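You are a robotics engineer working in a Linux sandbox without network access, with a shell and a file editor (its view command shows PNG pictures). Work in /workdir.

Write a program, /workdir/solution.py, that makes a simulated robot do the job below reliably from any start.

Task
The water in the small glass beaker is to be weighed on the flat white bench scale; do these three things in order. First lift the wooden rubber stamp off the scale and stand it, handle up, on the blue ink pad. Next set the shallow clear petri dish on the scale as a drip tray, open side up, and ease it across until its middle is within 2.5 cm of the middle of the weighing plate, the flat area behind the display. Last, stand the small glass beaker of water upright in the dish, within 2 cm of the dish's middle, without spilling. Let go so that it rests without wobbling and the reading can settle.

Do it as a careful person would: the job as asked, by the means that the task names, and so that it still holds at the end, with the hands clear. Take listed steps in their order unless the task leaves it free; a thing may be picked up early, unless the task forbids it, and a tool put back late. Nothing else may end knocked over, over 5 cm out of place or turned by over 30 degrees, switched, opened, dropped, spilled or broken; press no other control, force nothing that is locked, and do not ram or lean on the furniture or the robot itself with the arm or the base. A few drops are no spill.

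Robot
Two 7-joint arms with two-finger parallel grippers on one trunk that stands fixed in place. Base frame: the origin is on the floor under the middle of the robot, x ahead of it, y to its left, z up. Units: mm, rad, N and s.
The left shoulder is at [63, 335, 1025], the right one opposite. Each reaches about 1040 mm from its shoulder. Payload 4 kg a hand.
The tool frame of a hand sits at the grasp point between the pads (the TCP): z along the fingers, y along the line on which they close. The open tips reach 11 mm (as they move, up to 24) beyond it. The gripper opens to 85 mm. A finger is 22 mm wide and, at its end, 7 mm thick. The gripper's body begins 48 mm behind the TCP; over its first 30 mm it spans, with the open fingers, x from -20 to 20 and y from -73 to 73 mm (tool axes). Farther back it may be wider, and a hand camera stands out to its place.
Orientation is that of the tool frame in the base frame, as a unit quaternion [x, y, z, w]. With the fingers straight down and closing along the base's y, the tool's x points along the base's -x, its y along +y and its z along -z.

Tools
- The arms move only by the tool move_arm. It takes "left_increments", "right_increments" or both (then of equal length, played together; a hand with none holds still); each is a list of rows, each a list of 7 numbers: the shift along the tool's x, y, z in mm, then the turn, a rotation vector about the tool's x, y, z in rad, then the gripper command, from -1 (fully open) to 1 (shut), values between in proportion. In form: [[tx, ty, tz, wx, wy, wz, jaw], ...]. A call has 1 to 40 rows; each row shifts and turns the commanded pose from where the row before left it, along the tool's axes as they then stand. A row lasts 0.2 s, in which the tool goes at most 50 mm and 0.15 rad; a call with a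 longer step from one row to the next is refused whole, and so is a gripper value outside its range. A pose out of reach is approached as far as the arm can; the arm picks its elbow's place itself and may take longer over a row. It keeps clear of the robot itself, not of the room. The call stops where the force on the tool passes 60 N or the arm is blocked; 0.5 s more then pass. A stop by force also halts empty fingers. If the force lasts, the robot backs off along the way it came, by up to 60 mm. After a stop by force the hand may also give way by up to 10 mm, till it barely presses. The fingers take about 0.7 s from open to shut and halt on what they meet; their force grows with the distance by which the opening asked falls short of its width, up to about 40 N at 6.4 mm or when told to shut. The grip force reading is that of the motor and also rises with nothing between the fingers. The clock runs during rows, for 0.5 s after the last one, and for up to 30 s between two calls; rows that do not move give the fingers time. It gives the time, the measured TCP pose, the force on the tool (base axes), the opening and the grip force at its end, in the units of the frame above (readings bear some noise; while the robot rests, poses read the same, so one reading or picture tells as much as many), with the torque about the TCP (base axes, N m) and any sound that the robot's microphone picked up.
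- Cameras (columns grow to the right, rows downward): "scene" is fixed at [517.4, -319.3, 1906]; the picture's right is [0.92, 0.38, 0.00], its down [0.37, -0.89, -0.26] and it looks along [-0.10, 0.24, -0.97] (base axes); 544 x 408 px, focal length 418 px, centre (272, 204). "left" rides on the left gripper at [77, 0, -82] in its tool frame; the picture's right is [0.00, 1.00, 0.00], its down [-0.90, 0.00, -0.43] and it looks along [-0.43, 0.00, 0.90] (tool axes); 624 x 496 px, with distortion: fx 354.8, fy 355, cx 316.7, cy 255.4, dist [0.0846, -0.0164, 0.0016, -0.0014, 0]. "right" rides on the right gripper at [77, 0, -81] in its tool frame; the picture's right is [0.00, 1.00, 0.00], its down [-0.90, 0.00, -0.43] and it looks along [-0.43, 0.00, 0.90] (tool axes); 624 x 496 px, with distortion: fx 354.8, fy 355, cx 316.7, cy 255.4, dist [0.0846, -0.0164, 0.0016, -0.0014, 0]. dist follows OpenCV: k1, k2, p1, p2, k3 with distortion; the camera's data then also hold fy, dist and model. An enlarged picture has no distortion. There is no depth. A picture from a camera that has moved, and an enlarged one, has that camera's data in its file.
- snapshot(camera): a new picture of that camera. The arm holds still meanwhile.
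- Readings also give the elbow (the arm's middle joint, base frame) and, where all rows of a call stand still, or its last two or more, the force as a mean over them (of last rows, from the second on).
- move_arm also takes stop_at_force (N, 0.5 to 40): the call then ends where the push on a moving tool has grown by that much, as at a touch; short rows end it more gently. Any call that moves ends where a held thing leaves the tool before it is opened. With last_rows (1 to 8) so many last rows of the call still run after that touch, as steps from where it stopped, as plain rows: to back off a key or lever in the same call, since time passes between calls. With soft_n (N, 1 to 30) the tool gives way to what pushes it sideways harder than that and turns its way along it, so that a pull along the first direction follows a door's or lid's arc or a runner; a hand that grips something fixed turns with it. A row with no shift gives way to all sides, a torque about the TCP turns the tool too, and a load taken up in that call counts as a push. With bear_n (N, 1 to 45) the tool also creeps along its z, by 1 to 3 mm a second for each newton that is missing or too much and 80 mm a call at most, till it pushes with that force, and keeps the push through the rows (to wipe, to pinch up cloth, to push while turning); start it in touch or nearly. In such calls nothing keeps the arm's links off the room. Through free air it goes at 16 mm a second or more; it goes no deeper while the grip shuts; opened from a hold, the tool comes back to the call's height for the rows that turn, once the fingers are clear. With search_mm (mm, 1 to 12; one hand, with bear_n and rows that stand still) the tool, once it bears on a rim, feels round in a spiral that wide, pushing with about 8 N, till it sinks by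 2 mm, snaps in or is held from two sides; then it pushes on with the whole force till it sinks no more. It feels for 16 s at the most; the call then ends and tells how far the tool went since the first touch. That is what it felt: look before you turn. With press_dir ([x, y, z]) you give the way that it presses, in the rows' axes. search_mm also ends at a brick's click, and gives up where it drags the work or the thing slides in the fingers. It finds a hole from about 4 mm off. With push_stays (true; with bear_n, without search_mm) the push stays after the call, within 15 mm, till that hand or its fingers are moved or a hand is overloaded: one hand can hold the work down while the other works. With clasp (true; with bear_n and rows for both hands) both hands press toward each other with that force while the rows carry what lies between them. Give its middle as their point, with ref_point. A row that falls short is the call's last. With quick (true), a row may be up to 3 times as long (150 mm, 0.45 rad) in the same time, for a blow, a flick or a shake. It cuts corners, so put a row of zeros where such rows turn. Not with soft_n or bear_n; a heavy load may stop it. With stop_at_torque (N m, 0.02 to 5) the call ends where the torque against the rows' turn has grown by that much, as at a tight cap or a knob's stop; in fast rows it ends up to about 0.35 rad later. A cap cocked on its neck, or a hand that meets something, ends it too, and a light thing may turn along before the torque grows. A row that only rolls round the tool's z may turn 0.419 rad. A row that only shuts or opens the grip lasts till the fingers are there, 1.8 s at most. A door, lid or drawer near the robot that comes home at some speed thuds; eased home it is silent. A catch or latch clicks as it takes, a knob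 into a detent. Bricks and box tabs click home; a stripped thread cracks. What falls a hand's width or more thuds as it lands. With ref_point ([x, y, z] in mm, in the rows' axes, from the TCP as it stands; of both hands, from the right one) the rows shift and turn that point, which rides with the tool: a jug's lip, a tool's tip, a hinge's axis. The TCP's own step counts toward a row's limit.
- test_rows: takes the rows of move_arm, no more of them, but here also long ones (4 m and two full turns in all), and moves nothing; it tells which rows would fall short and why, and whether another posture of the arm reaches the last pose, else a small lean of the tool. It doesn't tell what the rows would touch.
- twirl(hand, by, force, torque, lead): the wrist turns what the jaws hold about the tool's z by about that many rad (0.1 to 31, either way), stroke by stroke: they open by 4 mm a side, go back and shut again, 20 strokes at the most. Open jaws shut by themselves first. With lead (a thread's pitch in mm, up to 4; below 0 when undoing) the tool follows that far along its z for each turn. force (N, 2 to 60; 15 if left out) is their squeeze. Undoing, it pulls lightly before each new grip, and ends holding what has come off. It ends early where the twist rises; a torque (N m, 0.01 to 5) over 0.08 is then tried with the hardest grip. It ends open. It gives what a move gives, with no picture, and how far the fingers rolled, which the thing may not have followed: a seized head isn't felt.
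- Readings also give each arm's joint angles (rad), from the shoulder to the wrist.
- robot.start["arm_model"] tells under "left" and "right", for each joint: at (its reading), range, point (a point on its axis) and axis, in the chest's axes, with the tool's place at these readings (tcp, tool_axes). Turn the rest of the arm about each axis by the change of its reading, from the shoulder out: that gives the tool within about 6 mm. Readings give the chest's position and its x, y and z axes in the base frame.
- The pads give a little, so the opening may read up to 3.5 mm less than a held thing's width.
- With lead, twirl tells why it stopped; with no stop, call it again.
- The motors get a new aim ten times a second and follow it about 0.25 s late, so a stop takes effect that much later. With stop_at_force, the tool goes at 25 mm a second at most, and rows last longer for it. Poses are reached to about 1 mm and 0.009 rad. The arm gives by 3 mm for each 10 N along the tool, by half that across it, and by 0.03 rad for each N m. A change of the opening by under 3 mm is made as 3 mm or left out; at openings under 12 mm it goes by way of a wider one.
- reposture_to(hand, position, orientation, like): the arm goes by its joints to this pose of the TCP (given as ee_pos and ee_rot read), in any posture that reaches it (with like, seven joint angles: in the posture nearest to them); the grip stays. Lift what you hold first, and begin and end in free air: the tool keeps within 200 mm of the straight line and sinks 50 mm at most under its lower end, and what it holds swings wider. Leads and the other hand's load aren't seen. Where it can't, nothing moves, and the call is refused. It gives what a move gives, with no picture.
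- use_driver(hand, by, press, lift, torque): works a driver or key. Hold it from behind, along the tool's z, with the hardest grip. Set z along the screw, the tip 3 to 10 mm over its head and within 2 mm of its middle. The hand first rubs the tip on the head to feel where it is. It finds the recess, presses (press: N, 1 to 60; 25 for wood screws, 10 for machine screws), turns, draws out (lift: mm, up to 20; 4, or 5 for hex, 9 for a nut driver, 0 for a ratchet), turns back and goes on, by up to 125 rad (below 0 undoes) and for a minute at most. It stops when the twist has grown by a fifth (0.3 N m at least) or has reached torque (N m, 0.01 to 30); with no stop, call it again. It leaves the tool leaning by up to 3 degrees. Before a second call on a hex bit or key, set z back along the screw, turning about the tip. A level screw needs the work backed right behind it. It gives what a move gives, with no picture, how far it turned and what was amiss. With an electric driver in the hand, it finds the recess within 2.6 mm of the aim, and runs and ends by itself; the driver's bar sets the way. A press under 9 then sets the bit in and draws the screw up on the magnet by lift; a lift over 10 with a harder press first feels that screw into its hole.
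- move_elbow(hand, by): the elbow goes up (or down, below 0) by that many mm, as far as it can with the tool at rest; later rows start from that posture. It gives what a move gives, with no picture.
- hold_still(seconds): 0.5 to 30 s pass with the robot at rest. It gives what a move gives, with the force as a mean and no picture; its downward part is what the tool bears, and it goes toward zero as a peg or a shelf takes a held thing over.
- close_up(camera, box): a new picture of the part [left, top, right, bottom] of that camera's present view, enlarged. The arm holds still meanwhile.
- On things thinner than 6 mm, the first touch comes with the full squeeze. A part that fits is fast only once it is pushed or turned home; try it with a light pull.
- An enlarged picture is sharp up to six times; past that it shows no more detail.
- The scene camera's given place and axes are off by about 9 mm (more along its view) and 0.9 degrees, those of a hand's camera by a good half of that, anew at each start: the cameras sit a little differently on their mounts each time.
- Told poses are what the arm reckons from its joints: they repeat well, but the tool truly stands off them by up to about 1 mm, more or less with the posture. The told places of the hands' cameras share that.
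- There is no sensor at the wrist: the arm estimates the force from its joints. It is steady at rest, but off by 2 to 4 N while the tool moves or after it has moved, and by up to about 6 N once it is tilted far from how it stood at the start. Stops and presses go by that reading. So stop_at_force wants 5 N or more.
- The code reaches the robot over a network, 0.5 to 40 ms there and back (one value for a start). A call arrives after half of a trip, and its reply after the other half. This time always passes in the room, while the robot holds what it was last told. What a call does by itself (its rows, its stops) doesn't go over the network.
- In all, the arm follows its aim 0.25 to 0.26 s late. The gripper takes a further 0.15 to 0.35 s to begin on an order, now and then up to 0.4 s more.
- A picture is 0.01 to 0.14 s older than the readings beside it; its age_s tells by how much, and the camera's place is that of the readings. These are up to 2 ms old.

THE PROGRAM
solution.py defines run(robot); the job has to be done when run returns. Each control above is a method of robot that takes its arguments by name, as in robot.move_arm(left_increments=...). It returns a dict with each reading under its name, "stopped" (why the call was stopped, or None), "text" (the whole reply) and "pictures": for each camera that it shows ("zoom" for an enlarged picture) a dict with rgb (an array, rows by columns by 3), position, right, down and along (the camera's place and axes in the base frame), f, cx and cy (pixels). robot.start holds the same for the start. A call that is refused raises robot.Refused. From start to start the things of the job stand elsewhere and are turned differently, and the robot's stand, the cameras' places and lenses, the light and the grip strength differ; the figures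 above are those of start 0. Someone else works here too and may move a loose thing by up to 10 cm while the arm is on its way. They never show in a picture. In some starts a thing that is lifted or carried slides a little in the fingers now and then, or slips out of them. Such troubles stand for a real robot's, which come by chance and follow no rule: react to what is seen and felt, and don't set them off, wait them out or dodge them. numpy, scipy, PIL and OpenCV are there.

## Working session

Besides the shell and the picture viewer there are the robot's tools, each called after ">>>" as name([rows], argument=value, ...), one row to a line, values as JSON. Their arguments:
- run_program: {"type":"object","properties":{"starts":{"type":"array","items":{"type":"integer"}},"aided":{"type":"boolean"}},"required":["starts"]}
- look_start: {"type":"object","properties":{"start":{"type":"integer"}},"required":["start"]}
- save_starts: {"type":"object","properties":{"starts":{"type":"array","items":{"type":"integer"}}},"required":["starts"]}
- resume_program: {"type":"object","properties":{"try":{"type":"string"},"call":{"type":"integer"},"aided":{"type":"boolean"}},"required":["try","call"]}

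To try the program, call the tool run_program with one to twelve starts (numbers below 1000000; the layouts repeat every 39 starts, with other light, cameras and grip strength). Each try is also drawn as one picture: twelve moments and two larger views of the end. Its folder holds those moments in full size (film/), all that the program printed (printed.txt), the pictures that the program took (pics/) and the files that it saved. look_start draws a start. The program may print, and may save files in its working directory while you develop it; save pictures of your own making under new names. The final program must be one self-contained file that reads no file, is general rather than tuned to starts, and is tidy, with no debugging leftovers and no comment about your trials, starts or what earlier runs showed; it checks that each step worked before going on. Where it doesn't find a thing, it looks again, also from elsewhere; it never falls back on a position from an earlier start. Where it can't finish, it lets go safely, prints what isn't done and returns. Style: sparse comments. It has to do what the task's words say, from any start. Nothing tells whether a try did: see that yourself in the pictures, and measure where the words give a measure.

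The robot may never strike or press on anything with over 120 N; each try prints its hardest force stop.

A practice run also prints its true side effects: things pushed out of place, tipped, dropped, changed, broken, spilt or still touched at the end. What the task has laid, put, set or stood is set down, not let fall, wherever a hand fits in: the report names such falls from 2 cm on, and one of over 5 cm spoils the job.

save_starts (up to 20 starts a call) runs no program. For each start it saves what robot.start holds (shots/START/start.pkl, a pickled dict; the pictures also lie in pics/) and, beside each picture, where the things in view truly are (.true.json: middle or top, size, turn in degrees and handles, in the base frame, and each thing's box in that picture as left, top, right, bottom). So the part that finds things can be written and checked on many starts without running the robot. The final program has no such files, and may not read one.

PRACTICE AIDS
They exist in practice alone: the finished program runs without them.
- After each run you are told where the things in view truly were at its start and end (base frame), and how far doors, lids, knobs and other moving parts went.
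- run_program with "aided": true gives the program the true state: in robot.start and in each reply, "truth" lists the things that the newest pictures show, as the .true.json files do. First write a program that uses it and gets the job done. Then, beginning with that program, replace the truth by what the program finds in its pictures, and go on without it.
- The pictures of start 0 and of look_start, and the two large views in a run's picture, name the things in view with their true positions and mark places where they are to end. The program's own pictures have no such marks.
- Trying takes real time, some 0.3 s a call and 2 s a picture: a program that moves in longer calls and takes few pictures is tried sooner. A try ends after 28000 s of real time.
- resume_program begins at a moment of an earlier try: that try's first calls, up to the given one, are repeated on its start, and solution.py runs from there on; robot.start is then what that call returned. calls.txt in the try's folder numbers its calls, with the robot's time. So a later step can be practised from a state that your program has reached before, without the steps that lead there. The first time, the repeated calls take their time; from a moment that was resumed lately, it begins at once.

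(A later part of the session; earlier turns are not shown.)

```bash
cd /workdir && cat runs/018_start109/log.txt | cut -c1-220; ls runs/018_start109 runs/018_start109/pics
```

```text
0.0 #0       > stamp [645.0, -24.0, 966.0] 66.0 0
0.0 #0       > ink pad [596.0, -389.0, 916.0] -116.0 0
0.0 #0       > dish [554.0, 177.0, 917.0] -57.0 0
0.0 #0       > beaker [692.0, 119.0, 947.0] 129.0 0
0.0 #0       > scale [620.0, -50.0, 919.0] -90.0 0
3.2 #1 r survey/prepare/go/follow [399.8, -340.3, 1144.8] F [-1.5, 1.7, 0.4] gap 85.2  
10.6 #2 r survey/prepare/park/go/follow [400.0, -339.6, 1145.0] F [-0.9, 0.9, 0.6] gap 85.2  
12.7 #3 r survey/prepare/go/follow [599.7, -309.8, 1145.2] F [-1.1, -1.0, 2.3] gap 85.2  
12.7 #4   pic 0 survey/prepare
14.4 #5 r survey/prepare/go/follow [599.7, -169.4, 1145.2] F [0.3, -0.4, 1.6] gap 85.2  
14.4 #6   pic 1 survey/prepare
17.5 #7 r survey/prepare/park/go/follow [399.7, -339.4, 1145.0] F [-0.2, 1.6, 1.2] gap 85.2  
19.2 #8 l survey/prepare/go/follow [399.7, 340.1, 1145.3] F [0.5, 0.8, -0.9] gap 85.2  
26.5 #9 l survey/prepare/park/go/follow [399.9, 340.4, 1144.8] F [-1.3, 0.9, -1.2] gap 85.2  
28.6 #10 l survey/prepare/go/follow [600.0, 311.0, 1144.6] F [-0.8, -0.5, -1.5] gap 85.2  
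28.6 #11   pic 2 survey/prepare
30.4 #12 l survey/prepare/go/follow [599.9, 169.5, 1144.9] F [1.4, -0.9, -2.3] gap 85.2  
30.4 #13   pic 3 survey/prepare
33.3 #14 l survey/prepare/park/go/follow [399.6, 339.9, 1144.8] F [0.2, 0.0, -0.5] gap 85.2  
36.6 #15 l survey/locate/look_down/go/follow [540.6, 0.0, 1144.4] F [1.4, 0.4, -0.5] gap 85.2  
36.6 #16   pic 4 survey/locate/look_down
36.6 #16     match scale [619.7 -51. ] yaw 0 foot 910 score 0.90 err [-0.3 -1. ] ok
39.5 #17 l survey/look_down/go/follow [559.6, 189.5, 1144.9] F [0.6, 0.4, -0.5] gap 85.2  
39.5 #18   pic 5 survey/look_down
41.8 #19 l survey/look_down/use_arm_for/park/go/follow [400.0, 339.3, 1144.5] F [0.5, 0.4, -0.9] gap 85.2  
43.8 #20 r survey/look_down/go/follow [559.9, -330.7, 1144.2] F [-2.6, -0.3, 1.5] gap 85.2  
43.8 #21   pic 6 survey/look_down
43.8 #21     match ink pad [596.7  79.3] yaw -0 foot 910 score 0.17 err [  0.7 468.3] NO
43.8 #21     match ink pad [591.1  85.3] yaw -0 foot 910 score 0.14 err [ -4.9 474.3] NO
43.8 #21     match ink pad [ 596.2 -389.1] yaw 64 foot 910 score 0.98 err [ 0.2 -0.1] ok
43.8 #21     match stamp [644.7 -24.6] yaw 67 foot 928 score 0.87 err [-0.3 -0.6] ok
43.8 #21     match stamp [636.    2.9] yaw 157 foot 928 score 0.40 err [-9.  26.9] NO
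43.8 #21     match fallen [ 801.1 -401.7] yaw 268 foot 910 score 0.24 err [ 156.1 -377.7] NO
43.8 #21     match dish [555.9 175.1] yaw 0 foot 910 score 0.85 err [ 1.9 -1.9] ok
43.8 #21     match dish [555.7 175.8] yaw 0 foot 910 score 0.91 err [ 1.7 -1.2] ok
43.8 #21     match dish [ 677.5 -430.7] yaw 0 foot 910 score 0.25 err [ 123.5 -607.7] NO
43.8 #21     match beaker [691.8 117.5] yaw 0 foot 910 score 0.70 err [-0.2 -1.5] ok
43.8 #21     match beaker [692.8 117.3] yaw 0 foot 910 score 0.65 err [ 0.8 -1.7] ok
43.8 #21     match beaker [ 730.7 -260.3] yaw 0 foot 910 score 0.23 err [  38.7 -379.3] NO
43.8 #22     plan stamp [644.7 -24.6 991. ] [ 28.1 -28. ] goal [ 596.2 -389.1] turn [ 0.   0.  -3.6] 0
57.9 #23 r move_stamp/close_in/go/follow [616.8, -38.9, 1049.8] F [-0.6, -1.8, 3.1] gap 85.2  
57.9 #24   pic 7 move_stamp/close_in
57.9 #24     match stamp [646.1 -24.1] yaw 67 foot 928 score 0.92 err [ 1.1 -0.1] ok
60.0 #25 r move_stamp/close_in/go/follow [628.1, -33.7, 1030.2] F [-2.0, 1.8, 1.5] gap 85.2  
60.0 #26   pic 8 move_stamp/close_in
60.0 #26     match stamp [645.3 -24.7] yaw 67 foot 928 score 0.90 err [ 0.3 -0.7] ok
61.8 #27 r move_stamp/close_in/go/follow [626.3, -34.8, 1030.6] F [-1.6, 1.7, 1.1] gap 85.2  
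61.8 #28   pic 9 move_stamp/close_in
61.8 #28     match stamp [645.7 -24.6] yaw 67 foot 928 score 0.90 err [ 0.7 -0.6] ok
65.4 #29 r move_stamp/grasp/go/follow [645.1, -24.7, 991.1] F [-2.0, 2.1, 3.0] gap 85.2  
67.3 #30 r move_stamp/grasp/take/grip [645.1, -24.4, 991.3] F [-2.1, 2.6, 3.2] gap 29.2  
68.7 #31 r move_stamp/_carry/go/follow [645.2, -25.3, 1005.6] F [-1.6, 0.3, -0.9] gap 29.2  
72.0 #32 r move_stamp/_carry/follow [629.9, -140.4, 1006.6] F [-1.5, 2.2, 0.9] gap 29.2  
73.5 #33 r move_stamp/_carry/grip [630.0, -140.4, 1006.6] F [-1.5, 2.1, 1.2] gap 59.5  
73.5 #33 !! let fall at scale [ 630.  -140.4]
73.5 #33 !! trouble: practice slip @ move_stamp/_carry
74.6 #34 r let_go/back_out/go/follow [613.0, -148.8, 1040.7] F [-1.1, 0.3, 1.3] gap 59.5  
75.9 #35 r stamp_is_set/locate/look_down/grip [613.3, -148.6, 1040.3] F [-1.4, 0.8, 1.3] gap 85.2  
77.3 #36 r stamp_is_set/locate/look_down/go/follow [569.5, -141.0, 1100.7] F [-0.9, 0.5, 0.3] gap 85.2  
77.3 #37       > stamp [629.0, -160.0, 959.0] 70.0 26
77.3 #37   pic 10 stamp_is_set/locate/look_down
77.3 #37     match stamp [ 631.5 -176.1] yaw 142 foot 910 score 0.61 err [  2.5 -16.1] ok
77.3 #37     match ink pad [ 594.6 -380.2] yaw 61 foot 910 score 0.66 err [-1.4  8.8] ok
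77.3 #38     plan stamp [ 631.5 -176.1  973. ] [ 38.5 -28. ] goal [ 594.6 -380.2] turn [  0.    0.  -81.4] 0
81.8 #39 r move_stamp/close_in/go/follow [598.2, -202.2, 1050.2] F [-0.8, 0.6, 1.9] gap 85.2  
81.8 #40   pic 11 move_stamp/close_in
81.8 #40     match stamp [ 631.7 -144.5] yaw 70 foot 910 score 0.63 err [ 2.7 15.5] ok
84.8 #41 r move_stamp/close_in/locate/look_down/go/follow [571.2, -144.5, 1100.9] F [-2.0, 1.2, 1.9] gap 85.2  
84.8 #42   pic 12 move_stamp/close_in/locate/look_down
84.8 #42     match stamp [ 631.8 -175.8] yaw 139 foot 910 score 0.61 err [  2.8 -15.8] ok
84.8 #43     plan stamp [ 631.8 -175.8  973. ] [ 38.6 -28. ] goal [ 594.6 -380.2] turn [  0.    0.  -78.4] 0
89.4 #44 r move_stamp/close_in/go/follow [599.5, -201.5, 1049.9] F [-1.2, -0.2, 3.2] gap 85.2  
89.4 #45   pic 13 move_stamp/close_in
89.4 #45     match stamp [ 632.9 -142.8] yaw 76 foot 910 score 0.63 err [ 3.9 17.2] ok
91.7 #46 r move_stamp/close_in/go/follow [614.9, -189.5, 1012.8] F [-0.3, -0.4, 2.3] gap 85.2  
91.7 #47   pic 14 move_stamp/close_in
91.7 #47     match stamp [ 631.9 -141.9] yaw 73 foot 910 score 0.55 err [ 2.9 18.1] NO
93.4 #48 r move_stamp/close_in/go/follow [615.0, -189.6, 1013.3] F [-0.4, -0.4, 2.3] gap 85.2  
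93.4 #49   pic 15 move_stamp/close_in
93.4 #49     match stamp [ 632.1 -142. ] yaw 74 foot 910 score 0.55 err [ 3.1 18. ] NO
96.7 #50 r move_stamp/grasp/go/follow [631.5, -175.8, 973.4] F [-2.7, -0.4, 3.0] gap 85.2  
99.0 #51 r move_stamp/grasp/take/grip [631.2, -176.9, 973.7] F [-0.8, 0.9, 2.7] gap 28.8  
101.1 #52 r move_stamp/_carry/carry/go/follow [631.3, -175.9, 1004.5] F [-1.5, 1.5, -0.2] gap 28.8  
105.0 #53 r move_stamp/_carry/carry/follow [594.3, -380.8, 999.9] F [-0.6, 1.8, 0.3] gap 28.8  
105.0 #54       > stamp [607.0, -388.0, 986.0] -1.0 20
105.0 #54   pic 16 move_stamp
105.0 #54     match ink pad [ 596.8 -390.7] yaw 64 foot 910 score 0.59 err [ 0.8 -1.7] ok
105.8 #55 r move_stamp/_carry/carry/go/follow [594.3, -380.5, 1000.3] F [-0.8, 1.8, 0.3] gap 28.8  
106.6 #56 r move_stamp/_carry/carry/follow [596.8, -390.2, 1000.3] F [-1.0, 2.2, 1.3] gap 28.8  
106.6 #57       > stamp [609.0, -397.0, 987.0] -1.0 20
106.6 #57   pic 17 move_stamp
106.6 #57     match ink pad [ 595.9 -390.1] yaw 64 foot 910 score 0.59 err [-0.1 -1.1] ok
110.6 #58 r move_stamp/put_down/set_down/lower/go/follow [597.7, -390.3, 982.4] F [-0.4, 0.8, 1.1] gap 28.8 stopped in row 17 (right hand): the force on the tool changed by as much as 
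112.2 #59 r move_stamp/put_down/let_go/grip [596.7, -390.2, 982.4] F [-0.8, 0.7, 0.3] gap 58.8  
113.7 #60 r move_stamp/put_down/let_go/back_out/go/follow [573.1, -370.1, 1040.1] F [0.0, 0.3, -2.1] gap 58.8  
115.2 #61 r stamp_is_set/locate/look_down/grip [573.2, -370.1, 1040.1] F [-0.2, 0.4, -2.1] gap 84.8  
117.3 #62 r stamp_is_set/locate/look_down/go/follow [535.3, -391.1, 1100.5] F [-0.4, 1.1, 0.9] gap 84.8  
117.3 #63       > stamp [718.0, -411.0, 933.0] 172.0 108
117.3 #63   pic 18 stamp_is_set/locate/look_down
117.3 #63     match stamp [ 706.8 -409.9] yaw 172 foot 910 score 0.44 err [-11.2   1.1] NO
120.0 #64 r stamp_is_set/locate/look_down/go/follow [535.1, -390.8, 1145.4] F [0.0, 0.8, 0.8] gap 84.8  
120.0 #65   pic 19 stamp_is_set/locate/look_down
120.0 #65     match stamp [ 718.  -411.4] yaw 167 foot 910 score 0.47 err [ 0.  -0.4] NO
123.3 #66 r stamp_is_set/locate/look_down/go/follow [498.9, -451.7, 1145.2] F [-0.6, 1.3, 1.1] gap 84.8  
123.3 #67   pic 20 stamp_is_set/locate/look_down
123.3 #67     match stamp [ 709.3 -421.3] yaw 26 foot 910 score 0.42 err [ -8.7 -10.3] NO
126.2 #68 r stamp_is_set/locate/look_down/go/follow [599.2, -451.1, 1145.0] F [-2.7, -0.1, 1.5] gap 84.8  
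126.2 #69   pic 21 stamp_is_set/locate/look_down
126.2 #69     match stamp [ 726.1 -419.8] yaw 141 foot 910 score 0.46 err [ 8.1 -8.8] NO
130.1 #70 r stamp_is_set/locate/look_down/go/follow [498.4, -271.0, 1145.5] F [-1.2, -0.5, 0.8] gap 84.8  
130.1 #71   pic 22 stamp_is_set/locate/look_down
130.1 #71     match stamp [ 509.3 -166.1] yaw 88 foot 910 score 0.41 err [-208.7  244.9] NO
134.2 #72 r stamp_is_set/locate/look_down/go/follow [598.7, -270.7, 1144.9] F [-2.4, 1.2, 1.6] gap 84.8  
134.2 #73   pic 23 stamp_is_set/locate/look_down
134.2 #73     match stamp [ 726.  -393.4] yaw 30 foot 910 score 0.41 err [ 8.  17.6] NO
141.3 #74 r stamp_is_set/locate/look_down/go/follow [498.9, -50.8, 1146.1] F [-0.7, -1.0, 2.6] gap 84.8  
141.3 #75   pic 24 stamp_is_set/locate/look_down
141.3 #75     match stamp [509.2  53. ] yaw 91 foot 910 score 0.30 err [-208.8  464. ] NO
144.6 #76 r stamp_is_set/locate/look_down/go/follow [599.6, -51.4, 1146.0] F [-2.6, 0.0, 2.0] gap 84.8  
144.6 #77   pic 25 stamp_is_set/locate/look_down
144.6 #77     match fallen [549.7 -79.2] yaw 178 foot 928 score 0.24 err [-168.3  331.8] NO
149.4 #78 r stamp_is_set/locate/look_down/use_arm_for/park/go/follow [399.0, -340.6, 1145.7] F [-1.2, 2.0, 1.7] gap 84.8  
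151.5 #79 l stamp_is_set/locate/look_down/go/follow [499.5, 168.9, 1144.8] F [0.4, 1.1, -0.5] gap 85.2  
151.5 #80   pic 26 stamp_is_set/locate/look_down
151.5 #80     match stamp [509.  207.6] yaw 90 foot 910 score 0.38 err [-209.   618.6] NO
154.8 #81 l stamp_is_set/locate/look_down/go/follow [599.7, 168.6, 1145.3] F [0.4, -0.2, -1.3] gap 85.2  
154.8 #82   pic 27 stamp_is_set/locate/look_down
154.8 #82     match stamp [531.9 163.3] yaw 121 foot 910 score 0.20 err [-186.1  574.3] NO
158.5 #83 l stamp_is_set/locate/look_down/go/follow [499.2, 328.4, 1145.2] F [0.3, -0.6, -2.2] gap 85.2  
158.5 #84   pic 28 stamp_is_set/locate/look_down
158.5 #84     match stamp [509. 424.] yaw 91 foot 910 score 0.38 err [-209.  835.] NO
160.9 #85 l stamp_is_set/locate/look_down/go/follow [599.4, 328.8, 1145.1] F [0.1, -1.1, 0.7] gap 85.2  
160.9 #86   pic 29 stamp_is_set/locate/look_down
160.9 #86     match stamp [593.9 360.2] yaw 117 foot 910 score 0.20 err [-124.1  771.2] NO
160.9 #86 !! trouble: the stamp was not found @ stamp_is_set/locate
164.2 #87 l park/go/follow [400.2, 339.4, 1144.9] F [0.1, -1.2, 0.1] gap 85.2  
166.7 #88 cpu 49.217004937 mounts [-0.5  3.5  7.   0. ] [-0.6 -2.5  5.3  0. ]
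runs/018_start109:
calls.txt
clutter.npy
film
film.png
log.pkl
log.txt
pics
printed.txt
solution.py

runs/018_start109/pics:
000_left.json
000_left.png
000_right.json
000_right.png
000_scene.json
000_scene.png
005_right.json
005_right.png
007_right.json
007_right.png
014_left.json
014_left.png
016_left.json
016_left.png
020_left.json
020_left.png
023_left.json
023_left.png
026_right.json
026_right.png
030_right.json
030_right.png
033_right.json
033_right.png
035_right.json
035_right.png
047_right.json
047_right.png
050_right.json
050_right.png
053_right.json
053_right.png
056_right.json
056_right.png
059_right.json
059_right.png
061_right.json
061_right.png
068_right.json
068_right.png
071_right.json
071_right.png
079_right.json
079_right.png
081_right.json
081_right.png
083_right.json
083_right.png
086_right.json
086_right.png
088_right.json
088_right.png
091_right.json
091_right.png
093_right.json
093_right.png
096_right.json
096_right.png
099_left.json
099_left.png
102_left.json
102_left.png
104_left.json
104_left.png
106_left.json
106_left.png
```

View /workdir/runs/018_start109/pics/071_right.png

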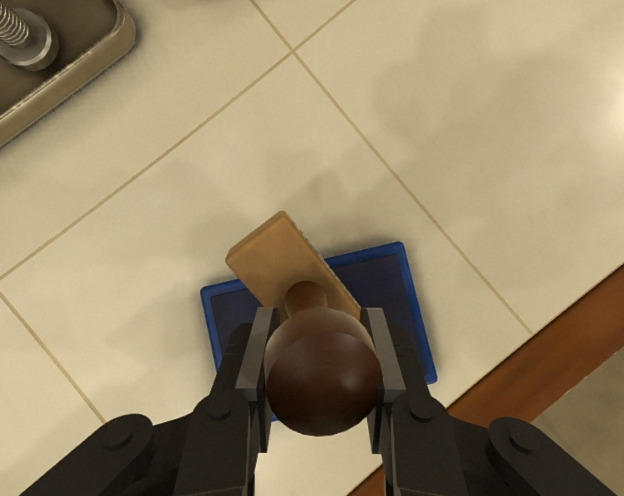

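```bash
cd /workdir && cat vis_cam.py vis_find.py
```

```text
"""Stand the stamp on the ink pad, ease the dish to the middle of the scale and stand the beaker in it."""
from collections import namedtuple
from contextlib import suppress
from itertools import product

import cv2
import numpy as np
from numpy.lib.stride_tricks import sliding_window_view
from numpy.linalg import norm
from scipy import ndimage, optimize
from scipy.spatial import KDTree
from scipy.spatial.transform import Rotation as Rot

# Lengths are in mm, in the base frame.
BENCH = 910.0
CLUTTER_TOP = BENCH + 110
TRAVEL = BENCH + 130
LOOKOUT = BENCH + 235
SHOULDER = (63, 335)
REACH = 600.0
OPEN = 85.0
PAN_OFFSET = 18
EASE = 30.0
ATTEMPTS = 10


def at(xy, z):
    xy = np.asarray(xy, float)[..., :2]
    return np.concatenate([xy, np.broadcast_to(z, xy.shape[:-1])[..., None]], -1)


def unit(angle):
    return np.array([np.cos(angle), np.sin(angle)])


def wrap(angle, period=2 * np.pi):
    return (angle + period / 2) % period - period / 2


def tip_reach(gap):
    """How far the finger tips stand beyond the TCP at this opening."""
    return 24 - 13 * (max(gap, 0) / 85) ** 2.5


def sample(image, uv):
    return ndimage.map_coordinates(image, [uv[..., 1], uv[..., 0]], order=1, mode="nearest")


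def tones(rgb):
    """Brightness, red over green and red over blue, all logarithmic."""
    log = np.log(rgb + 8)
    return np.dstack([log.mean(2), log[..., 0] - log[..., 1], log[..., 0] - log[..., 2]])


def ramp(x, zero, one):
    return np.clip((x - zero) / (one - zero), 0, 1)


class View:
    """A picture with its camera; `mount` corrects a hand camera's place and roll."""

    def __init__(self, pic, mount=np.zeros(4), tool=None):
        self.pic = pic
        told = np.array([pic["right"], pic["down"], pic["along"]], float)
        self.pos = np.array(pic["position"], float) + mount[:3] @ told
        self.axes = Rot.from_rotvec([0, 0, mount[3]]).as_matrix() @ told
        self.rgb = np.asarray(pic["rgb"], np.float32)
        self.clear = np.ones(self.rgb.shape[:2], np.uint8)
        if tool is not None:
            self.hide_fingers(*tool)
        tone = tones(self.rgb[::4, ::4])[self.clear[::4, ::4] > 0]
        self.white = np.median(tone[tone[:, 0] >= np.percentile(tone[:, 0], 50)], axis=0)

    def project(self, points):
        q = (points - self.pos) @ self.axes.T
        depth = np.maximum(q[..., 2], 1.0)
        x, y = np.clip(q[..., 0] / depth, -1.5, 1.5), np.clip(q[..., 1] / depth, -1.5, 1.5)
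        k1, k2, p1, p2, k3 = self.pic.get("dist", np.zeros(5))
        r2 = x * x + y * y
        gain = 1 + r2 * (k1 + r2 * (k2 + r2 * k3))
        u = x * gain + 2 * p1 * x * y + p2 * (r2 + 2 * x * x)
        v = y * gain + p1 * (r2 + 2 * y * y) + 2 * p2 * x * y
        f = self.pic["f"]
        return np.stack([self.pic["cx"] + f * u, self.pic["cy"] + self.pic.get("fy", f) * v], -1)

    def hide(self, points):
        hull = cv2.convexHull(self.project(points).astype(np.int32))
        cv2.fillConvexPoly(self.clear, hull, 0)

    def hide_fingers(self, pos, rot, gap):
        tip, inner = tip_reach(gap) + 1, gap / 2 - 1
        pad = [(12, inner, tip), (12, inner + 10, tip), (12, inner, tip - 39), (12, inner + 10, tip - 39)]
        link = [(8, inner + 17, tip - 10), (8, inner + 5, tip - 10), (16, inner + 32, tip - 45),
                (21, inner + 3, tip - 45), (21, 75, -48), (21, 12, -55)]
        for part in (pad, link):
            for side in (1, -1):
                corners = [(s * x, side * y, z) for x, y, z in part for s in (1, -1)]
                self.hide(rot.apply(corners) + pos)
        self.hide(rot.apply([(x, y, z) for x in (-25, 25) for y in (-30, 30) for z in (-47, -60)]) + pos)

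    def onto(self, point, z):
        """Where the line of sight through `point` meets the height z."""
        return (self.pos + (point - self.pos) * (z - self.pos[2]) / (point[2] - self.pos[2]))[:2]


def fit_mount(pic, pos, rot, gap):
    """A hand camera's mounting error, from where the open fingers show in its picture."""
    tip, inner = tip_reach(gap), gap / 2
    edges = [((11, inner + 1.5, tip), (11, inner + 6, tip), (0, 0, 1), 8),
             ((8, inner, tip), (-7, inner, tip), (0, -1, 0), 12),
             ((-11, inner, tip - 4), (-11, inner, tip - 30), (-1, 0, 0), 16),
             ((11, inner + 7.5, tip - 1), (11, inner + 7.5, tip - 6), (0, 1, 0), 5)]
    points, outward = [], []
    for side in (1, -1):
        for a, b, out, n in edges:
            points += list(np.linspace(a, b, n) * (1, side, 1))
            outward += [np.multiply(out, (1, side, 1))] * n
    points, outward = rot.apply(points) + pos, rot.apply(outward)
    view = View(pic)
    light = np.log(view.rgb.mean(2) + 15)
    uv = view.project(points)
    tangent = np.gradient(uv, axis=0)
    last = np.cumsum([e[3] for e in edges] * 2) - 1
    tangent[last], tangent[last[:-1] + 1] = tangent[last - 1], tangent[last[:-1] + 2]
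    normal = tangent[:, ::-1] * (1, -1) / norm(tangent, axis=1)[:, None]
    normal *= np.sign(((view.project(points + outward) - uv) * normal).sum(1))[:, None]

    def contrast(seen, image, reach):
        step = sample(image, seen + reach * normal) - sample(image, seen - reach * normal)
        return np.tanh(step / 0.8).mean(-1)

    grid = np.mgrid[-18:18.1:1, -18:18.1:1, -22:22.1:2].reshape(3, -1).T
    coarse = contrast(view.project(points - (grid @ view.axes)[:, None]), cv2.GaussianBlur(light, (0, 0), 1.5), 3)
    guess = np.append(grid[np.argmax(coarse)], 0)

    def misfit(m, image, reach):
        turned = view.pos + (points - m[:3] @ view.axes - view.pos) @ view.axes.T @ Rot.from_rotvec(
            [0, 0, m[3] / 50]).as_matrix().T @ view.axes
        return -contrast(view.project(turned), image, reach)

    for image, reach in ((cv2.GaussianBlur(light, (0, 0), 1.5), 2), (cv2.GaussianBlur(view.rgb.mean(2) / 60, (0, 0), 1), 1)):
        guess, _ = climb(lambda m: misfit(m, image, reach), guess, 0.5)
    return guess / (1, 1, 1, 50)


def climb(cost, start, size):
    start = np.asarray(start, float)
    simplex = np.vstack([start, start + np.eye(len(start)) * size])
    best = optimize.minimize(cost, start, method="Nelder-Mead",
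                             options={"initial_simplex": simplex, "xatol": 0.03, "fatol": 1e-4})
    return best.x, best.fun


class Plan:
    """A view redrawn as seen from straight above, true to scale at the height z."""

    def __init__(self, view, z, centre, half, step):
        n = int(half / step)
        self.step = step
        self.origin = np.asarray(centre[:2], float) - n * step
        self.xy = self.origin + step * np.dstack(np.meshgrid(np.arange(2 * n + 1), np.arange(2 * n + 1)))
        uv = view.project(np.dstack([self.xy, np.full(self.xy.shape[:2], float(z))])).astype(np.float32)
        blur = 0.35 * step * view.pic["f"] / max(view.pos[2] - z, 50)
        rgb = cv2.GaussianBlur(view.rgb, (0, 0), max(blur, 0.6))
        self.rgb = cv2.remap(rgb, uv, None, cv2.INTER_LINEAR, borderMode=cv2.BORDER_REPLICATE)
        self.seen = cv2.erode(cv2.remap(view.clear, uv, None, cv2.INTER_NEAREST), np.ones((3, 3))).astype(np.float32)
        self.tone = np.float32(tones(self.rgb) - view.white)
        self.cues = {}

    def cue(self, name):
        if name not in self.cues:
            self.cues[name] = self.edges() if name == "edge" else CUES[name](*np.moveaxis(self.tone, 2, 0)) * self.seen
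        return self.cues[name]

    def edges(self):
        """Edge strength (up to 1) with twice the edge's direction as its complex angle."""
        slope = (cv2.Sobel(self.tone, cv2.CV_32F, 1, 0) + 1j * cv2.Sobel(self.tone, cv2.CV_32F, 0, 1)) / 8
        square = (slope ** 2).sum(2)
        real, imag, power = (cv2.GaussianBlur(x, (0, 0), 1.0) for x in (square.real, square.imag, (abs(slope) ** 2).sum(2)))
        return (real + 1j * imag) / (power + 0.014 ** 2) * self.seen


CUES = {
    "dark": lambda v, rg, rb: ramp(v, -0.4, -0.8),
    "ink": lambda v, rg, rb: ramp(rb, -0.18, -0.32) * ramp(v, -0.2, -0.5),
    "green": lambda v, rg, rb: ramp(rg, 0.0, -0.05) * ramp(v, -0.9, -0.6) * ramp(rb, -0.45, -0.3),
    "water": lambda v, rg, rb: CUES["green"](v, rg, rb) * ramp(v, 0.08, -0.02),
    "knob": lambda v, rg, rb: ramp(v, -0.45, -0.7) * ramp(rg, 0.08, 0.18) * ramp(rb, 0.85, 0.65),
    "block": lambda v, rg, rb: ramp(v, -1.1, -0.85) * ramp(rg, 0.4, 0.3) * ramp(rb, 0.25, 0.4),
    "wood": lambda v, rg, rb: ramp(rg, 0.07, 0.15) * ramp(rb, 0.95, 0.8),
}


def circle(radius, centre=0):
    normal = np.exp(2j * np.pi * np.arange(int(4 * radius)) / int(4 * radius))
    return centre + radius * normal, normal


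def outline(length, width, corner=0.0, centre=0):
    points, normals = [], []
    for turn, (a, b) in enumerate([(length, width), (width, length)] * 2):
        side = a / 2 + 1j * np.arange(-b / 2 + corner + 1, b / 2 - corner, 1.5)
        arc = np.exp(1j * np.linspace(0, np.pi / 2, int(corner)))
        points += [side * 1j ** turn, (a / 2 - corner + 1j * (b / 2 - corner) + corner * arc) * 1j ** turn]
        normals += [np.full(len(side), 1j ** turn), arc * 1j ** turn]
    return centre + np.concatenate(points), np.concatenate(normals)


def patch(length, width, centre=0):
    x, y = np.meshgrid(np.linspace(-0.5, 0.5, int(length / 2.5) + 1), np.linspace(-0.5, 0.5, int(width / 2.5) + 1))
    return centre + (length * x + 1j * width * y).ravel(), None


def ring(inner, outer, centre=0):
    points = patch(2 * outer, 2 * outer)[0]
    return centre + points[(abs(points) >= inner) & (abs(points) <= outer)], None


class Shape:
    """A thing's size and its look from above: parts of (cue, weight, height over its foot, (points, normals))."""

    def __init__(self, name, size, corner, period, least, parts):
        self.name, self.size, self.corner = name, size, corner
        self.period, self.least, self.parts = period, least, parts
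        self.radius = max(abs(part[3][0]).max() for part in parts)
        self.total = sum(part[1] for part in parts if part[1] > 0)


SCALE = Shape("scale", (220, 170, 18), 18, 2 * np.pi, 0.52, [
    ("edge", 3, 18, outline(218, 168, 18)), ("edge", 1, 18, outline(23.5, 60, centre=-85)),
    ("edge", 0.7, 18, circle(9, -85.5 - 55j)), ("dark", 0.5, 18, ring(5, 7.5, -85.5 - 55j)),
    ("green", 0.7, 18, patch(18, 54, -85)), ("dark", -1.5, 18, patch(160, 150, 20))])
PAD = Shape("ink pad", (110, 75, 12), 0, np.pi, 0.55, [
    ("edge", 1, 11, outline(109, 74)), ("ink", 1, 12, outline(100, 65)), ("ink", 0.5, 12, outline(86, 51)),
    ("ink", -1.5, 12, outline(124, 89))])
STAMP = Shape("stamp", (62, 30, 77), 0, np.pi, 0.6, [
    ("knob", 1, 66, ring(0, 11)), ("edge", 1, 66, circle(13.7)), ("edge", 1, 19, outline(61, 28)),
    ("block", 0.7, 19, patch(10, 22, 23)), ("block", 0.7, 19, patch(10, 22, -23)),
    ("wood", 0.5, 19, patch(54, 22)), ("wood", -1.5, 12, outline(84, 52))])
FALLEN = Shape("stamp", (77, 62, 30), 0, 2 * np.pi, 0.62, [
    ("edge", 1.5, 30, outline(19, 61, centre=29)), ("block", 1, 30, outline(13, 58, centre=27.5)),
    ("knob", 1, 15, ring(0, 10, -27)), ("knob", 1, 15, patch(26, 7)), ("edge", 1, 15, circle(12.5, -26)),
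    ("wood", -0.7, 15, patch(20, 8, 18j)), ("wood", -0.7, 15, patch(20, 8, -18j))])
DISH = Shape("dish", (88, 88, 14), 44, 0, 0.6, [("edge", 1, 13, circle(43)), ("dark", -0.5, 4, ring(0, 38))])
BEAKER = Shape("beaker", (58, 58, 73), 29, 0, 0.56, [
    ("edge", 1, 35, circle(23.5)), ("water", 1, 35, ring(0, 20)), ("water", -0.8, 35, ring(29, 36))])
MOUTH = Shape("beaker's mouth", (58, 58, 73), 29, 0, 0.5, [("edge", 1, 72, circle(27))])


class Find:
    """A thing as it was seen: its middle, its turn and the height of its foot."""

    def __init__(self, shape, xy, yaw, foot, score):
        self.shape, self.xy, self.yaw, self.foot, self.score = shape, np.asarray(xy, float), yaw, foot, score

    @property
    def top(self):
        return self.foot + self.shape.size[2]

    def certainty(self):
        return self.score - self.shape.least

    def point(self, offset):
        spot = offset * np.exp(1j * self.yaw)
        return self.xy + np.stack([spot.real, spot.imag], -1)

    def border(self, margin=0):
        length, width, _ = self.shape.size
        return self.point(outline(length + 2 * margin, width + 2 * margin, self.shape.corner + margin)[0][::4])

    def hull(self, margin=0):
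        return np.vstack([at(self.border(margin), z) for z in (self.foot, self.top)])

    def distance(self, xy):
        """How far points lie outside the outline; below zero inside."""
        local = (xy - self.xy) @ (1, 1j) * np.exp(-1j * self.yaw)
        length, width, _ = self.shape.size
        a, b = abs(local.real) - length / 2 + self.shape.corner, abs(local.imag) - width / 2 + self.shape.corner
        return np.hypot(np.maximum(a, 0), np.maximum(b, 0)) + np.minimum(np.maximum(a, b), 0) - self.shape.corner


def plans_for(view, shape, foot, centre, half, step):
    return {z: Plan(view, foot + z, centre, half, step) for z in {part[2] for part in shape.parts}}


def search(view, shape, foot, centre, within):
    """The best match of the shape on a coarse grid, at most `within` from `centre`."""
    step = 3.0 if shape.radius > 60 else 2.0
    n, margin = int(within / step), int(shape.radius / step) + 2
    plans = plans_for(view, shape, foot, centre, (n + margin + 0.5) * step, step)
    xy = next(iter(plans.values())).xy[margin:-margin, margin:-margin]
    outside = norm(xy - centre[:2], axis=2) > within
    best = Find(shape, centre[:2], 0, foot, -1)
    for yaw in np.linspace(0, shape.period, int(shape.period * shape.radius / step / 2.5) + 1, endpoint=False):
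        score = np.zeros(outside.shape, np.float32)
        for cue, weight, z, (points, normals) in shape.parts:
            some = slice(None, None, len(points) // (50 if shape.period else 100) + 1)
            cells = np.round(points[some] * np.exp(1j * yaw) / step) + margin * (1 + 1j)
            cells = cells.imag.astype(int), cells.real.astype(int)
            values = sliding_window_view(plans[z].cue(cue), outside.shape)[cells]
            seen = sliding_window_view(plans[z].seen, outside.shape)[cells].mean(0)
            if cue == "edge":
                values = (values * np.complex64(np.conj(normals[some] * np.exp(1j * yaw)) ** 2)[:, None, None]).real
            score += weight / shape.total * values.mean(0) / np.maximum(seen, 0.6)
        score[outside] = -1
        if score.max() > best.score:
            best = Find(shape, xy.reshape(-1, 2)[np.argmax(score)], yaw, foot, score.max())
    return best


def refine(view, guess):
    shape = guess.shape
    step = max(0.8, 0.9 * (view.pos[2] - guess.foot) / view.pic["f"])
    plans = plans_for(view, shape, guess.foot, guess.xy, shape.radius + 15, step)

    def score(q):
        turn = np.exp(1j * (guess.yaw + q[2] / shape.radius * bool(shape.period)))
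        result = 0
        for cue, weight, z, (points, normals) in shape.parts:
            spots = points * turn
            cells = (np.c_[spots.real, spots.imag] + guess.xy + q[:2] - plans[z].origin) / step
            values = sample(plans[z].cue(cue), cells)
            if cue == "edge":
                values = (values * np.conj(normals * turn) ** 2).real
            result += weight * values.mean() / max(sample(plans[z].seen, cells).mean(), 0.6)
        return result / shape.total

    q, cost = climb(lambda q: -score(q), np.zeros(3), 1.5)
    return Find(shape, guess.xy + q[:2], guess.yaw + q[2] / shape.radius * bool(shape.period), guess.foot, -cost)


def detect(view, shape, feet, centre, within):
    """The best match of the shape, standing at any of the heights `feet`."""
    return max((refine(view, search(view, shape, foot, np.asarray(centre, float), within)) for foot in feet),
               key=lambda find: find.score)



def clutter_in(view, things):
    """Points of the bench that are covered by something dark other than the known things."""
    for thing in things:
        view.hide(thing.hull(14))
    plan = Plan(view, BENCH, view.pos + (60, 0, 0), 240, 2.5)
    dark = cv2.morphologyEx(np.uint8(plan.cue("dark") > 0.5), cv2.MORPH_OPEN, np.ones((2, 2)))
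    return plan.xy[dark > 0][::3]
```

```bash
cd /workdir && cat arm.py; cat build.py dev.py; cat inj_edge.py
```

```text
class Trouble(Exception):
    """Something went wrong that another attempt may put right."""


def lean(heading, tilt):
    """Fingers down and tipped forward by `tilt` degrees, with the camera on the far side."""
    return Rot.from_euler("ZYX", [heading, -np.radians(tilt), np.pi])


def turning(turn, shares):
    return Rot.from_rotvec(np.outer(shares, turn))


def both_ways(turn):
    """A rotation vector and the one that reaches the same end the other way round."""
    return turn, turn * (1 - 2 * np.pi / norm(turn))


def hand_outline(gap):
    """Points on the outside of the gripper and its camera, in the tool frame."""
    tip, inner = tip_reach(gap), gap / 2
    sections = [(11, inner + 8, tip), (11, inner + 17, tip - 15), (16, inner + 32, tip - 45), (21, 55 + gap / 4.5, -48)]
    points = [(a * x, b * y, z) for x, y, z in sections for a in (-1, 1) for b in (-1, -0.5, 0.5, 1)]
    return np.array(points + [(x, y, z) for x, z in ((55, -70), (100, -75), (-75, -110)) for y in (-25, 25)])


class Arm:
    """One arm: `pos` and `rot` are its measured pose, `aim` and `facing` the commanded one."""

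    def __init__(self, robot, side):
        self.robot, self.side = robot, side
        self.sign = 1 if side == "left" else -1
        self.jaw, self.held, self.mount = -1.0, 0.0, None
        self.read(robot.start)
        self.aim, self.facing = self.pos, self.rot

    def read(self, reply):
        self.pos = np.array(reply[self.side + "_ee_pos"], float)
        self.rot = Rot.from_quat(reply[self.side + "_ee_rot"])
        self.gap = reply[self.side + "_finger_gap"]
        self.roll = reply[self.side + "_joint angles"][6] * self.sign

    def from_shoulder(self, xy):
        return xy - np.multiply(SHOULDER, (1, self.sign))

    def heading(self, xy):
        """The direction away from the shoulder, in which the arm reaches farthest."""
        return np.arctan2(*self.from_shoulder(xy)[::-1])

    def turn_to(self, rot):
        """The rotation vector to this orientation; a long turn goes the way that unwinds the wrist."""
        turn = (rot * self.facing.inv()).as_rotvec()
        if norm(turn) < 2:
            return turn
        return min(both_ways(turn), key=lambda way: abs(self.roll + way @ self.facing.apply([0, 0, 1])))

    def rows(self, points, frames):
        """The rows that lead from the first of these poses through the others."""
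        back = frames[:-1].inv()
        shifts, turns = back.apply(np.diff(points, axis=0)), (back * frames[1:]).as_rotvec()
        return {self.side + "_increments": np.c_[shifts, turns, np.full(len(back), self.jaw)].tolist()}

    def reaches(self, points, frames):
        lead = turning(self.turn_to(frames[0]), (0, 0.5)) * self.facing
        rows = self.rows(np.vstack([self.aim, (self.aim + points[0]) / 2, points]), Rot.concatenate([lead, frames]))
        return "every row is in reach" in self.robot.test_rows(**rows)["text"]

    def send(self, points, frames, **guard):
        """Play the poses in one call; tell whether a touch ended it."""
        reply = self.robot.move_arm(**self.rows(points, frames), **guard)
        self.read(reply)
        stopped = reply["stopped"] or ""
        off = norm(points[-1] - self.pos) + 150 * (frames[-1].inv() * self.rot).magnitude()
        self.aim, self.facing = (self.pos, self.rot) if stopped or off > 7 else (points[-1], frames[-1])
        if self.held and ("left the tool" in stopped or self.gap < self.held / 2):
            self.held = 0.0
            raise Trouble("the thing slipped out of the fingers")
        touched = bool(guard) and "changed by as much" in stopped
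        if not touched and (stopped or off > 12):
            raise Trouble(f"the {self.side} hand did not get there: {stopped or 'out of reach'}")
        return touched

    def follow(self, path, turn, pace, feel=False):
        """Follow a path at up to `pace` mm a row; with `feel`, stop at a touch and tell of it."""
        path = np.vstack([self.aim, path])
        length = norm(np.diff(path, axis=0), axis=1).max() * (len(path) - 1)
        count = int(max(length / pace, norm(turn) / 0.14) * (1 if feel else 1.5)) + 1
        shares = np.linspace(0, 1, count + 1)
        if not feel:
            shares = shares ** 2 * (3 - 2 * shares)
        points = np.column_stack([np.interp(shares, np.linspace(0, 1, len(path)), axis) for axis in path.T])
        frames = turning(turn, shares) * self.facing
        guard = {"stop_at_force": 6} if feel else {}
        return any(self.send(points[i:i + 41], frames[i:i + 41], **guard) for i in range(0, count, 40))

    def go(self, pos, rot=None, pace=40, feel=False):
        return self.follow(pos, np.zeros(3) if rot is None else self.turn_to(rot), pace, feel)

    def lower(self, expected, lowest):
        """Go down till something bears; a touch above the expected height has to be felt twice."""
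        last = np.inf
        for _ in range(5):
            if not self.go(at(self.aim, lowest), pace=1.5, feel=True):
                break
            if self.pos[2] < expected + 3 or last - self.pos[2] < 1.5:
                return
            last = self.pos[2]
            self.go(self.aim + (0, 0, 2))
        raise Trouble("nothing was felt below the hand")

    def grip(self, gap):
        self.jaw, self.held = 1 - 2 * min(gap, OPEN) / OPEN, 0.0
        self.send(np.array([self.aim] * 3), Rot.concatenate([self.facing] * 3))

    def take(self, width):
        self.grip(0)
        if not max(width - 6, 2) < self.gap < width + 5:
            raise Trouble(f"the fingers shut to {self.gap:.0f} mm")
        self.held = self.gap

    def back_out(self):
        """Draw the fingers back the way they point, up to a height that clears the loose things."""
        for _ in range(3):
            axis = self.facing.apply([0, 0, 1])
            with suppress(Trouble):
                if self.aim[2] < TRAVEL - 1:
                    self.go(self.aim + axis * (TRAVEL - self.aim[2]) / axis[2], pace=20)
                return
        raise Trouble(f"the {self.side} hand cannot draw back")

    def park(self):
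        self.back_out()
        self.go((400, 340 * self.sign, LOOKOUT), lean(0, 20))

    def picture(self):
        return self.robot.snapshot(camera=self.side)["pictures"][self.side]

    def look(self):
        return View(self.picture(), self.mount, (self.pos, self.rot, self.gap))

    def prepare(self):
        """Roll the camera to the far side and gauge its mounting by the fingers against the bench."""
        self.go((400, 340 * self.sign, LOOKOUT))
        self.park()
        brightest = 0
        for y in (310, 170):
            self.go((REACH, y * self.sign, LOOKOUT), lean(0, 45))
            pic = self.picture()
            brightest = np.maximum(brightest, pic["rgb"])
        self.mount = fit_mount({**pic, "rgb": brightest}, self.pos, self.rot, self.gap)
        self.park()
import sys
s='\n\n\n'.join(open(f).read().strip('\n') for f in ['vis_cam.py','vis_find.py','arm.py','job.py'])+'\n'
s=s.replace('\n\n\n\n','\n\n\n')
open('clean.py','w').write(s)
for extra in sys.argv[1:]: s+=open(extra).read()
open('solution.py','w').write(s)
compile(s,'solution.py','exec')
print(len(s.split('\n')),'lines')


# ---- development wrapper ----
import pickle, time, traceback
_LOG, _TXT, _T = [], [], {}
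_NAMES = {'rubber stamp': 'stamp', 'ink pad': 'ink pad', 'petri dish': 'dish', 'small beaker': 'beaker', 'bench scale': 'scale'}
_NOW = {'t': 0, 'n': 0}
np.set_printoptions(precision=1, suppress=True, linewidth=200)
def _log(*a): _TXT.append(f"{_NOW['t']:.1f} #{_NOW['n']} " + ' '.join(map(str, a)))
def _say(*a): _log('!!', *a); print(f"{_NOW['t']:.0f}s", *a)
def _where():
    return '/'.join(f.name for f in traceback.extract_stack()[:-2] if f.name not in ('run', '_run0', 'send', '<genexpr>', '<module>', 'repeat', 'call', 'wrapped', 'picture', 'look') and 'solution' in f.filename)
class _Robot:
    def __init__(s, robot): s.robot = robot; s.start = robot.start; s.Refused = robot.Refused; s.note(robot.start)
    def note(s, r):
        for t in r.get('truth', []):
            n = _NAMES.get(t['name'])
            if not n: continue
            o = _T.get(n)
            if o is None or norm(np.subtract(o['centre'], t['centre'])) > 1.5 or o['tilt'] != t['tilt']:
                _log('      >', n, t['centre'], t['yaw'], t['tilt'])
            _T[n] = t
    def __getattr__(s, name):
        def call(**kw):
            r = getattr(s.robot, name)(**kw)
            _NOW['n'] += 1
            _NOW['t'] = r.get('time', _NOW['t'])
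            if name == 'move_arm':
                side = 'left' if 'left_increments' in kw else 'right'
                _log(side[0], _where(), r[side + '_ee_pos'], 'F', r[side + '_wrist_force'], 'gap', r[side + '_finger_gap'], (r['stopped'] or '')[:75], 'OUT OF REACH' if 'out of reach' in r['text'] else '')
            if name == 'test_rows' and 'every row' not in r['text']: _log('  unreachable')
            if name == 'snapshot':
                s.note(r)
                cam = kw['camera']; p = dict(r['pictures'][cam]); p['rgb'] = cv2.imencode('.png', p['rgb'])[1]
                arm = _JOB[0].arms[1 if cam == 'left' else -1]
                _LOG.append(dict(tag=_where(), cam=cam, pic=p, pos=arm.pos, quat=arm.rot.as_quat(), gap=arm.gap, mount=arm.mount, truth=dict(_T), t=_NOW['t'], n=_NOW['n']))
                _log('  pic', len(_LOG) - 1, _where())
            return r
        return call
_JOB = []
_init0 = Job.__init__
def _init(s, robot): _init0(s, robot); _JOB.append(s)
Job.__init__ = _init
_match0 = Job.match
def _match(s, view, shape, centre, within):
    f = _match0(s, view, shape, centre, within)
    t = _T.get(shape.name.replace('fallen ', ''))
    _log('    match', ('fallen' if f.shape is FALLEN else shape.name), f.xy, f'yaw {np.degrees(f.yaw):.0f} foot {f.foot:.0f} score {f.score:.2f}', '' if t is None else f"err {f.xy - t['centre'][:2]}", 'ok' if f.certainty()>0 else 'NO')
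    return f
Job.match = _match
_plan0 = Job.choose
def _plan(s, thing, *a):
    r = _plan0(s, thing, *a); _log('    plan', thing.shape.name, r.pos, np.degrees(r.rot.as_euler('ZYX')[:2]), 'goal', r.goal, 'turn', np.degrees(r.turn), r.bend); return r
Job.choose = _plan
def _tinit(s, *a): Exception.__init__(s, *a); _say('trouble:', *a, '@', _where().replace('/go', '')[-40:])
Trouble.__init__ = _tinit
_run0 = run
def run(robot):
    t0 = time.process_time()
    try: _run0(_Robot(robot))
    finally:
        _log('cpu', time.process_time() - t0, 'mounts', *[a.mount for a in _JOB[0].arms.values()])
        pickle.dump(_LOG, open('log.pkl', 'wb')); open('log.txt', 'w').write('\n'.join(_TXT))
        _JOB[0].clutter is None or np.save('clutter.npy', _JOB[0].clutter.data)


# ---- practice only: let the stamp go over an edge ----
_carry0 = Job.carry
def _carry(s, thing, move):
    if getattr(s, '_dropped', False): return _carry0(s, thing, move)
    s._dropped = True
    rng = np.random.default_rng(int(abs(thing.xy[1]) * 1000) % 9973)
    arm = s.arm
    path, _ = s.route(thing, move._replace(pos=arm.aim, rot=arm.facing))
    s.hang = -Rot.from_rotvec(move.turn).apply(thing.hull() - arm.aim)[:, 2].min()
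    u = np.linspace(0, 15, 300); fine = np.column_stack([np.interp(u, np.arange(16), a) for a in path.T])
    flat = s.things[SCALE if rng.random() < 0.5 else PAD]
    k = np.argmin(abs(flat.distance(fine[:, :2]) - rng.uniform(0, 16)))
    arm.go(path[0], pace=6)
    arm.follow(fine[5:k + 1:3], move.turn * u[k] / 15, HANDLING[thing.shape].pace)
    arm.grip(arm.gap + 30)
    thing.xy = move.goal + (arm.pos - path[-1])[:2]
    _say('let fall at', flat.shape.name, thing.xy)
    raise Trouble('practice slip')
Job.carry = _carry
def _done(s): raise Trouble('practice ends here')
Job.move_dish = lambda s: None
Job.dish_is_set = _done
```

```bash
cd /workdir && python build.py dev.py && cat res.py
```

```text
967 lines
"""summary of dev runs: python res.py 009"""
import sys,glob,pickle,re,numpy as np
for d in sorted(sum([glob.glob(f'runs/{a}_*') for a in sys.argv[1:]],[]),key=lambda x:(x[5:8],int(x.split('start')[1]))):
    try: L=pickle.load(open(d+'/log.pkl','rb'))
    except Exception as e: print(d,'no log');continue
    T=L[-1]['truth'];txt=open(d+'/log.txt').read().split('\n')
    c=lambda n:np.array(T[n]['centre'][:2])
    o=d[5:]+f" t={txt[-1].split()[0]}"
    if T:
        o+=f" stamp {np.linalg.norm(c('stamp')-c('ink pad')):.0f}/{T['stamp']['tilt']} dish {np.linalg.norm(c('dish')-c('scale')-(18,0)):.0f} beaker {np.linalg.norm(c('beaker')-c('dish')):.0f}/{T['beaker']['tilt']}"
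    no=[f"{l.split()[3]}@{l.split()[0]}:{re.search('score (.*?) ',l).group(1)}" for l in txt if ' match ' in l and l.endswith('NO') and float(l.split()[0])>48]
    big=[]
    for l in txt:
        m=re.search(r'match (.*?) \[.*score (.*?) err \[(.*?)\] ok',l)
        if m and np.linalg.norm(list(map(float,m.group(3).split())))>10 : big.append(f"{m.group(1)}@{l.split()[0]}:{m.group(2)}:{np.linalg.norm(list(map(float,m.group(3).split()))):.0f}")
    print(o,'plans',sum(' plan ' in l for l in txt),'NO',no,'BIG',big,'unreach',sum('unreach' in l for l in txt),'oor',sum('OUT OF' in l for l in txt))
```

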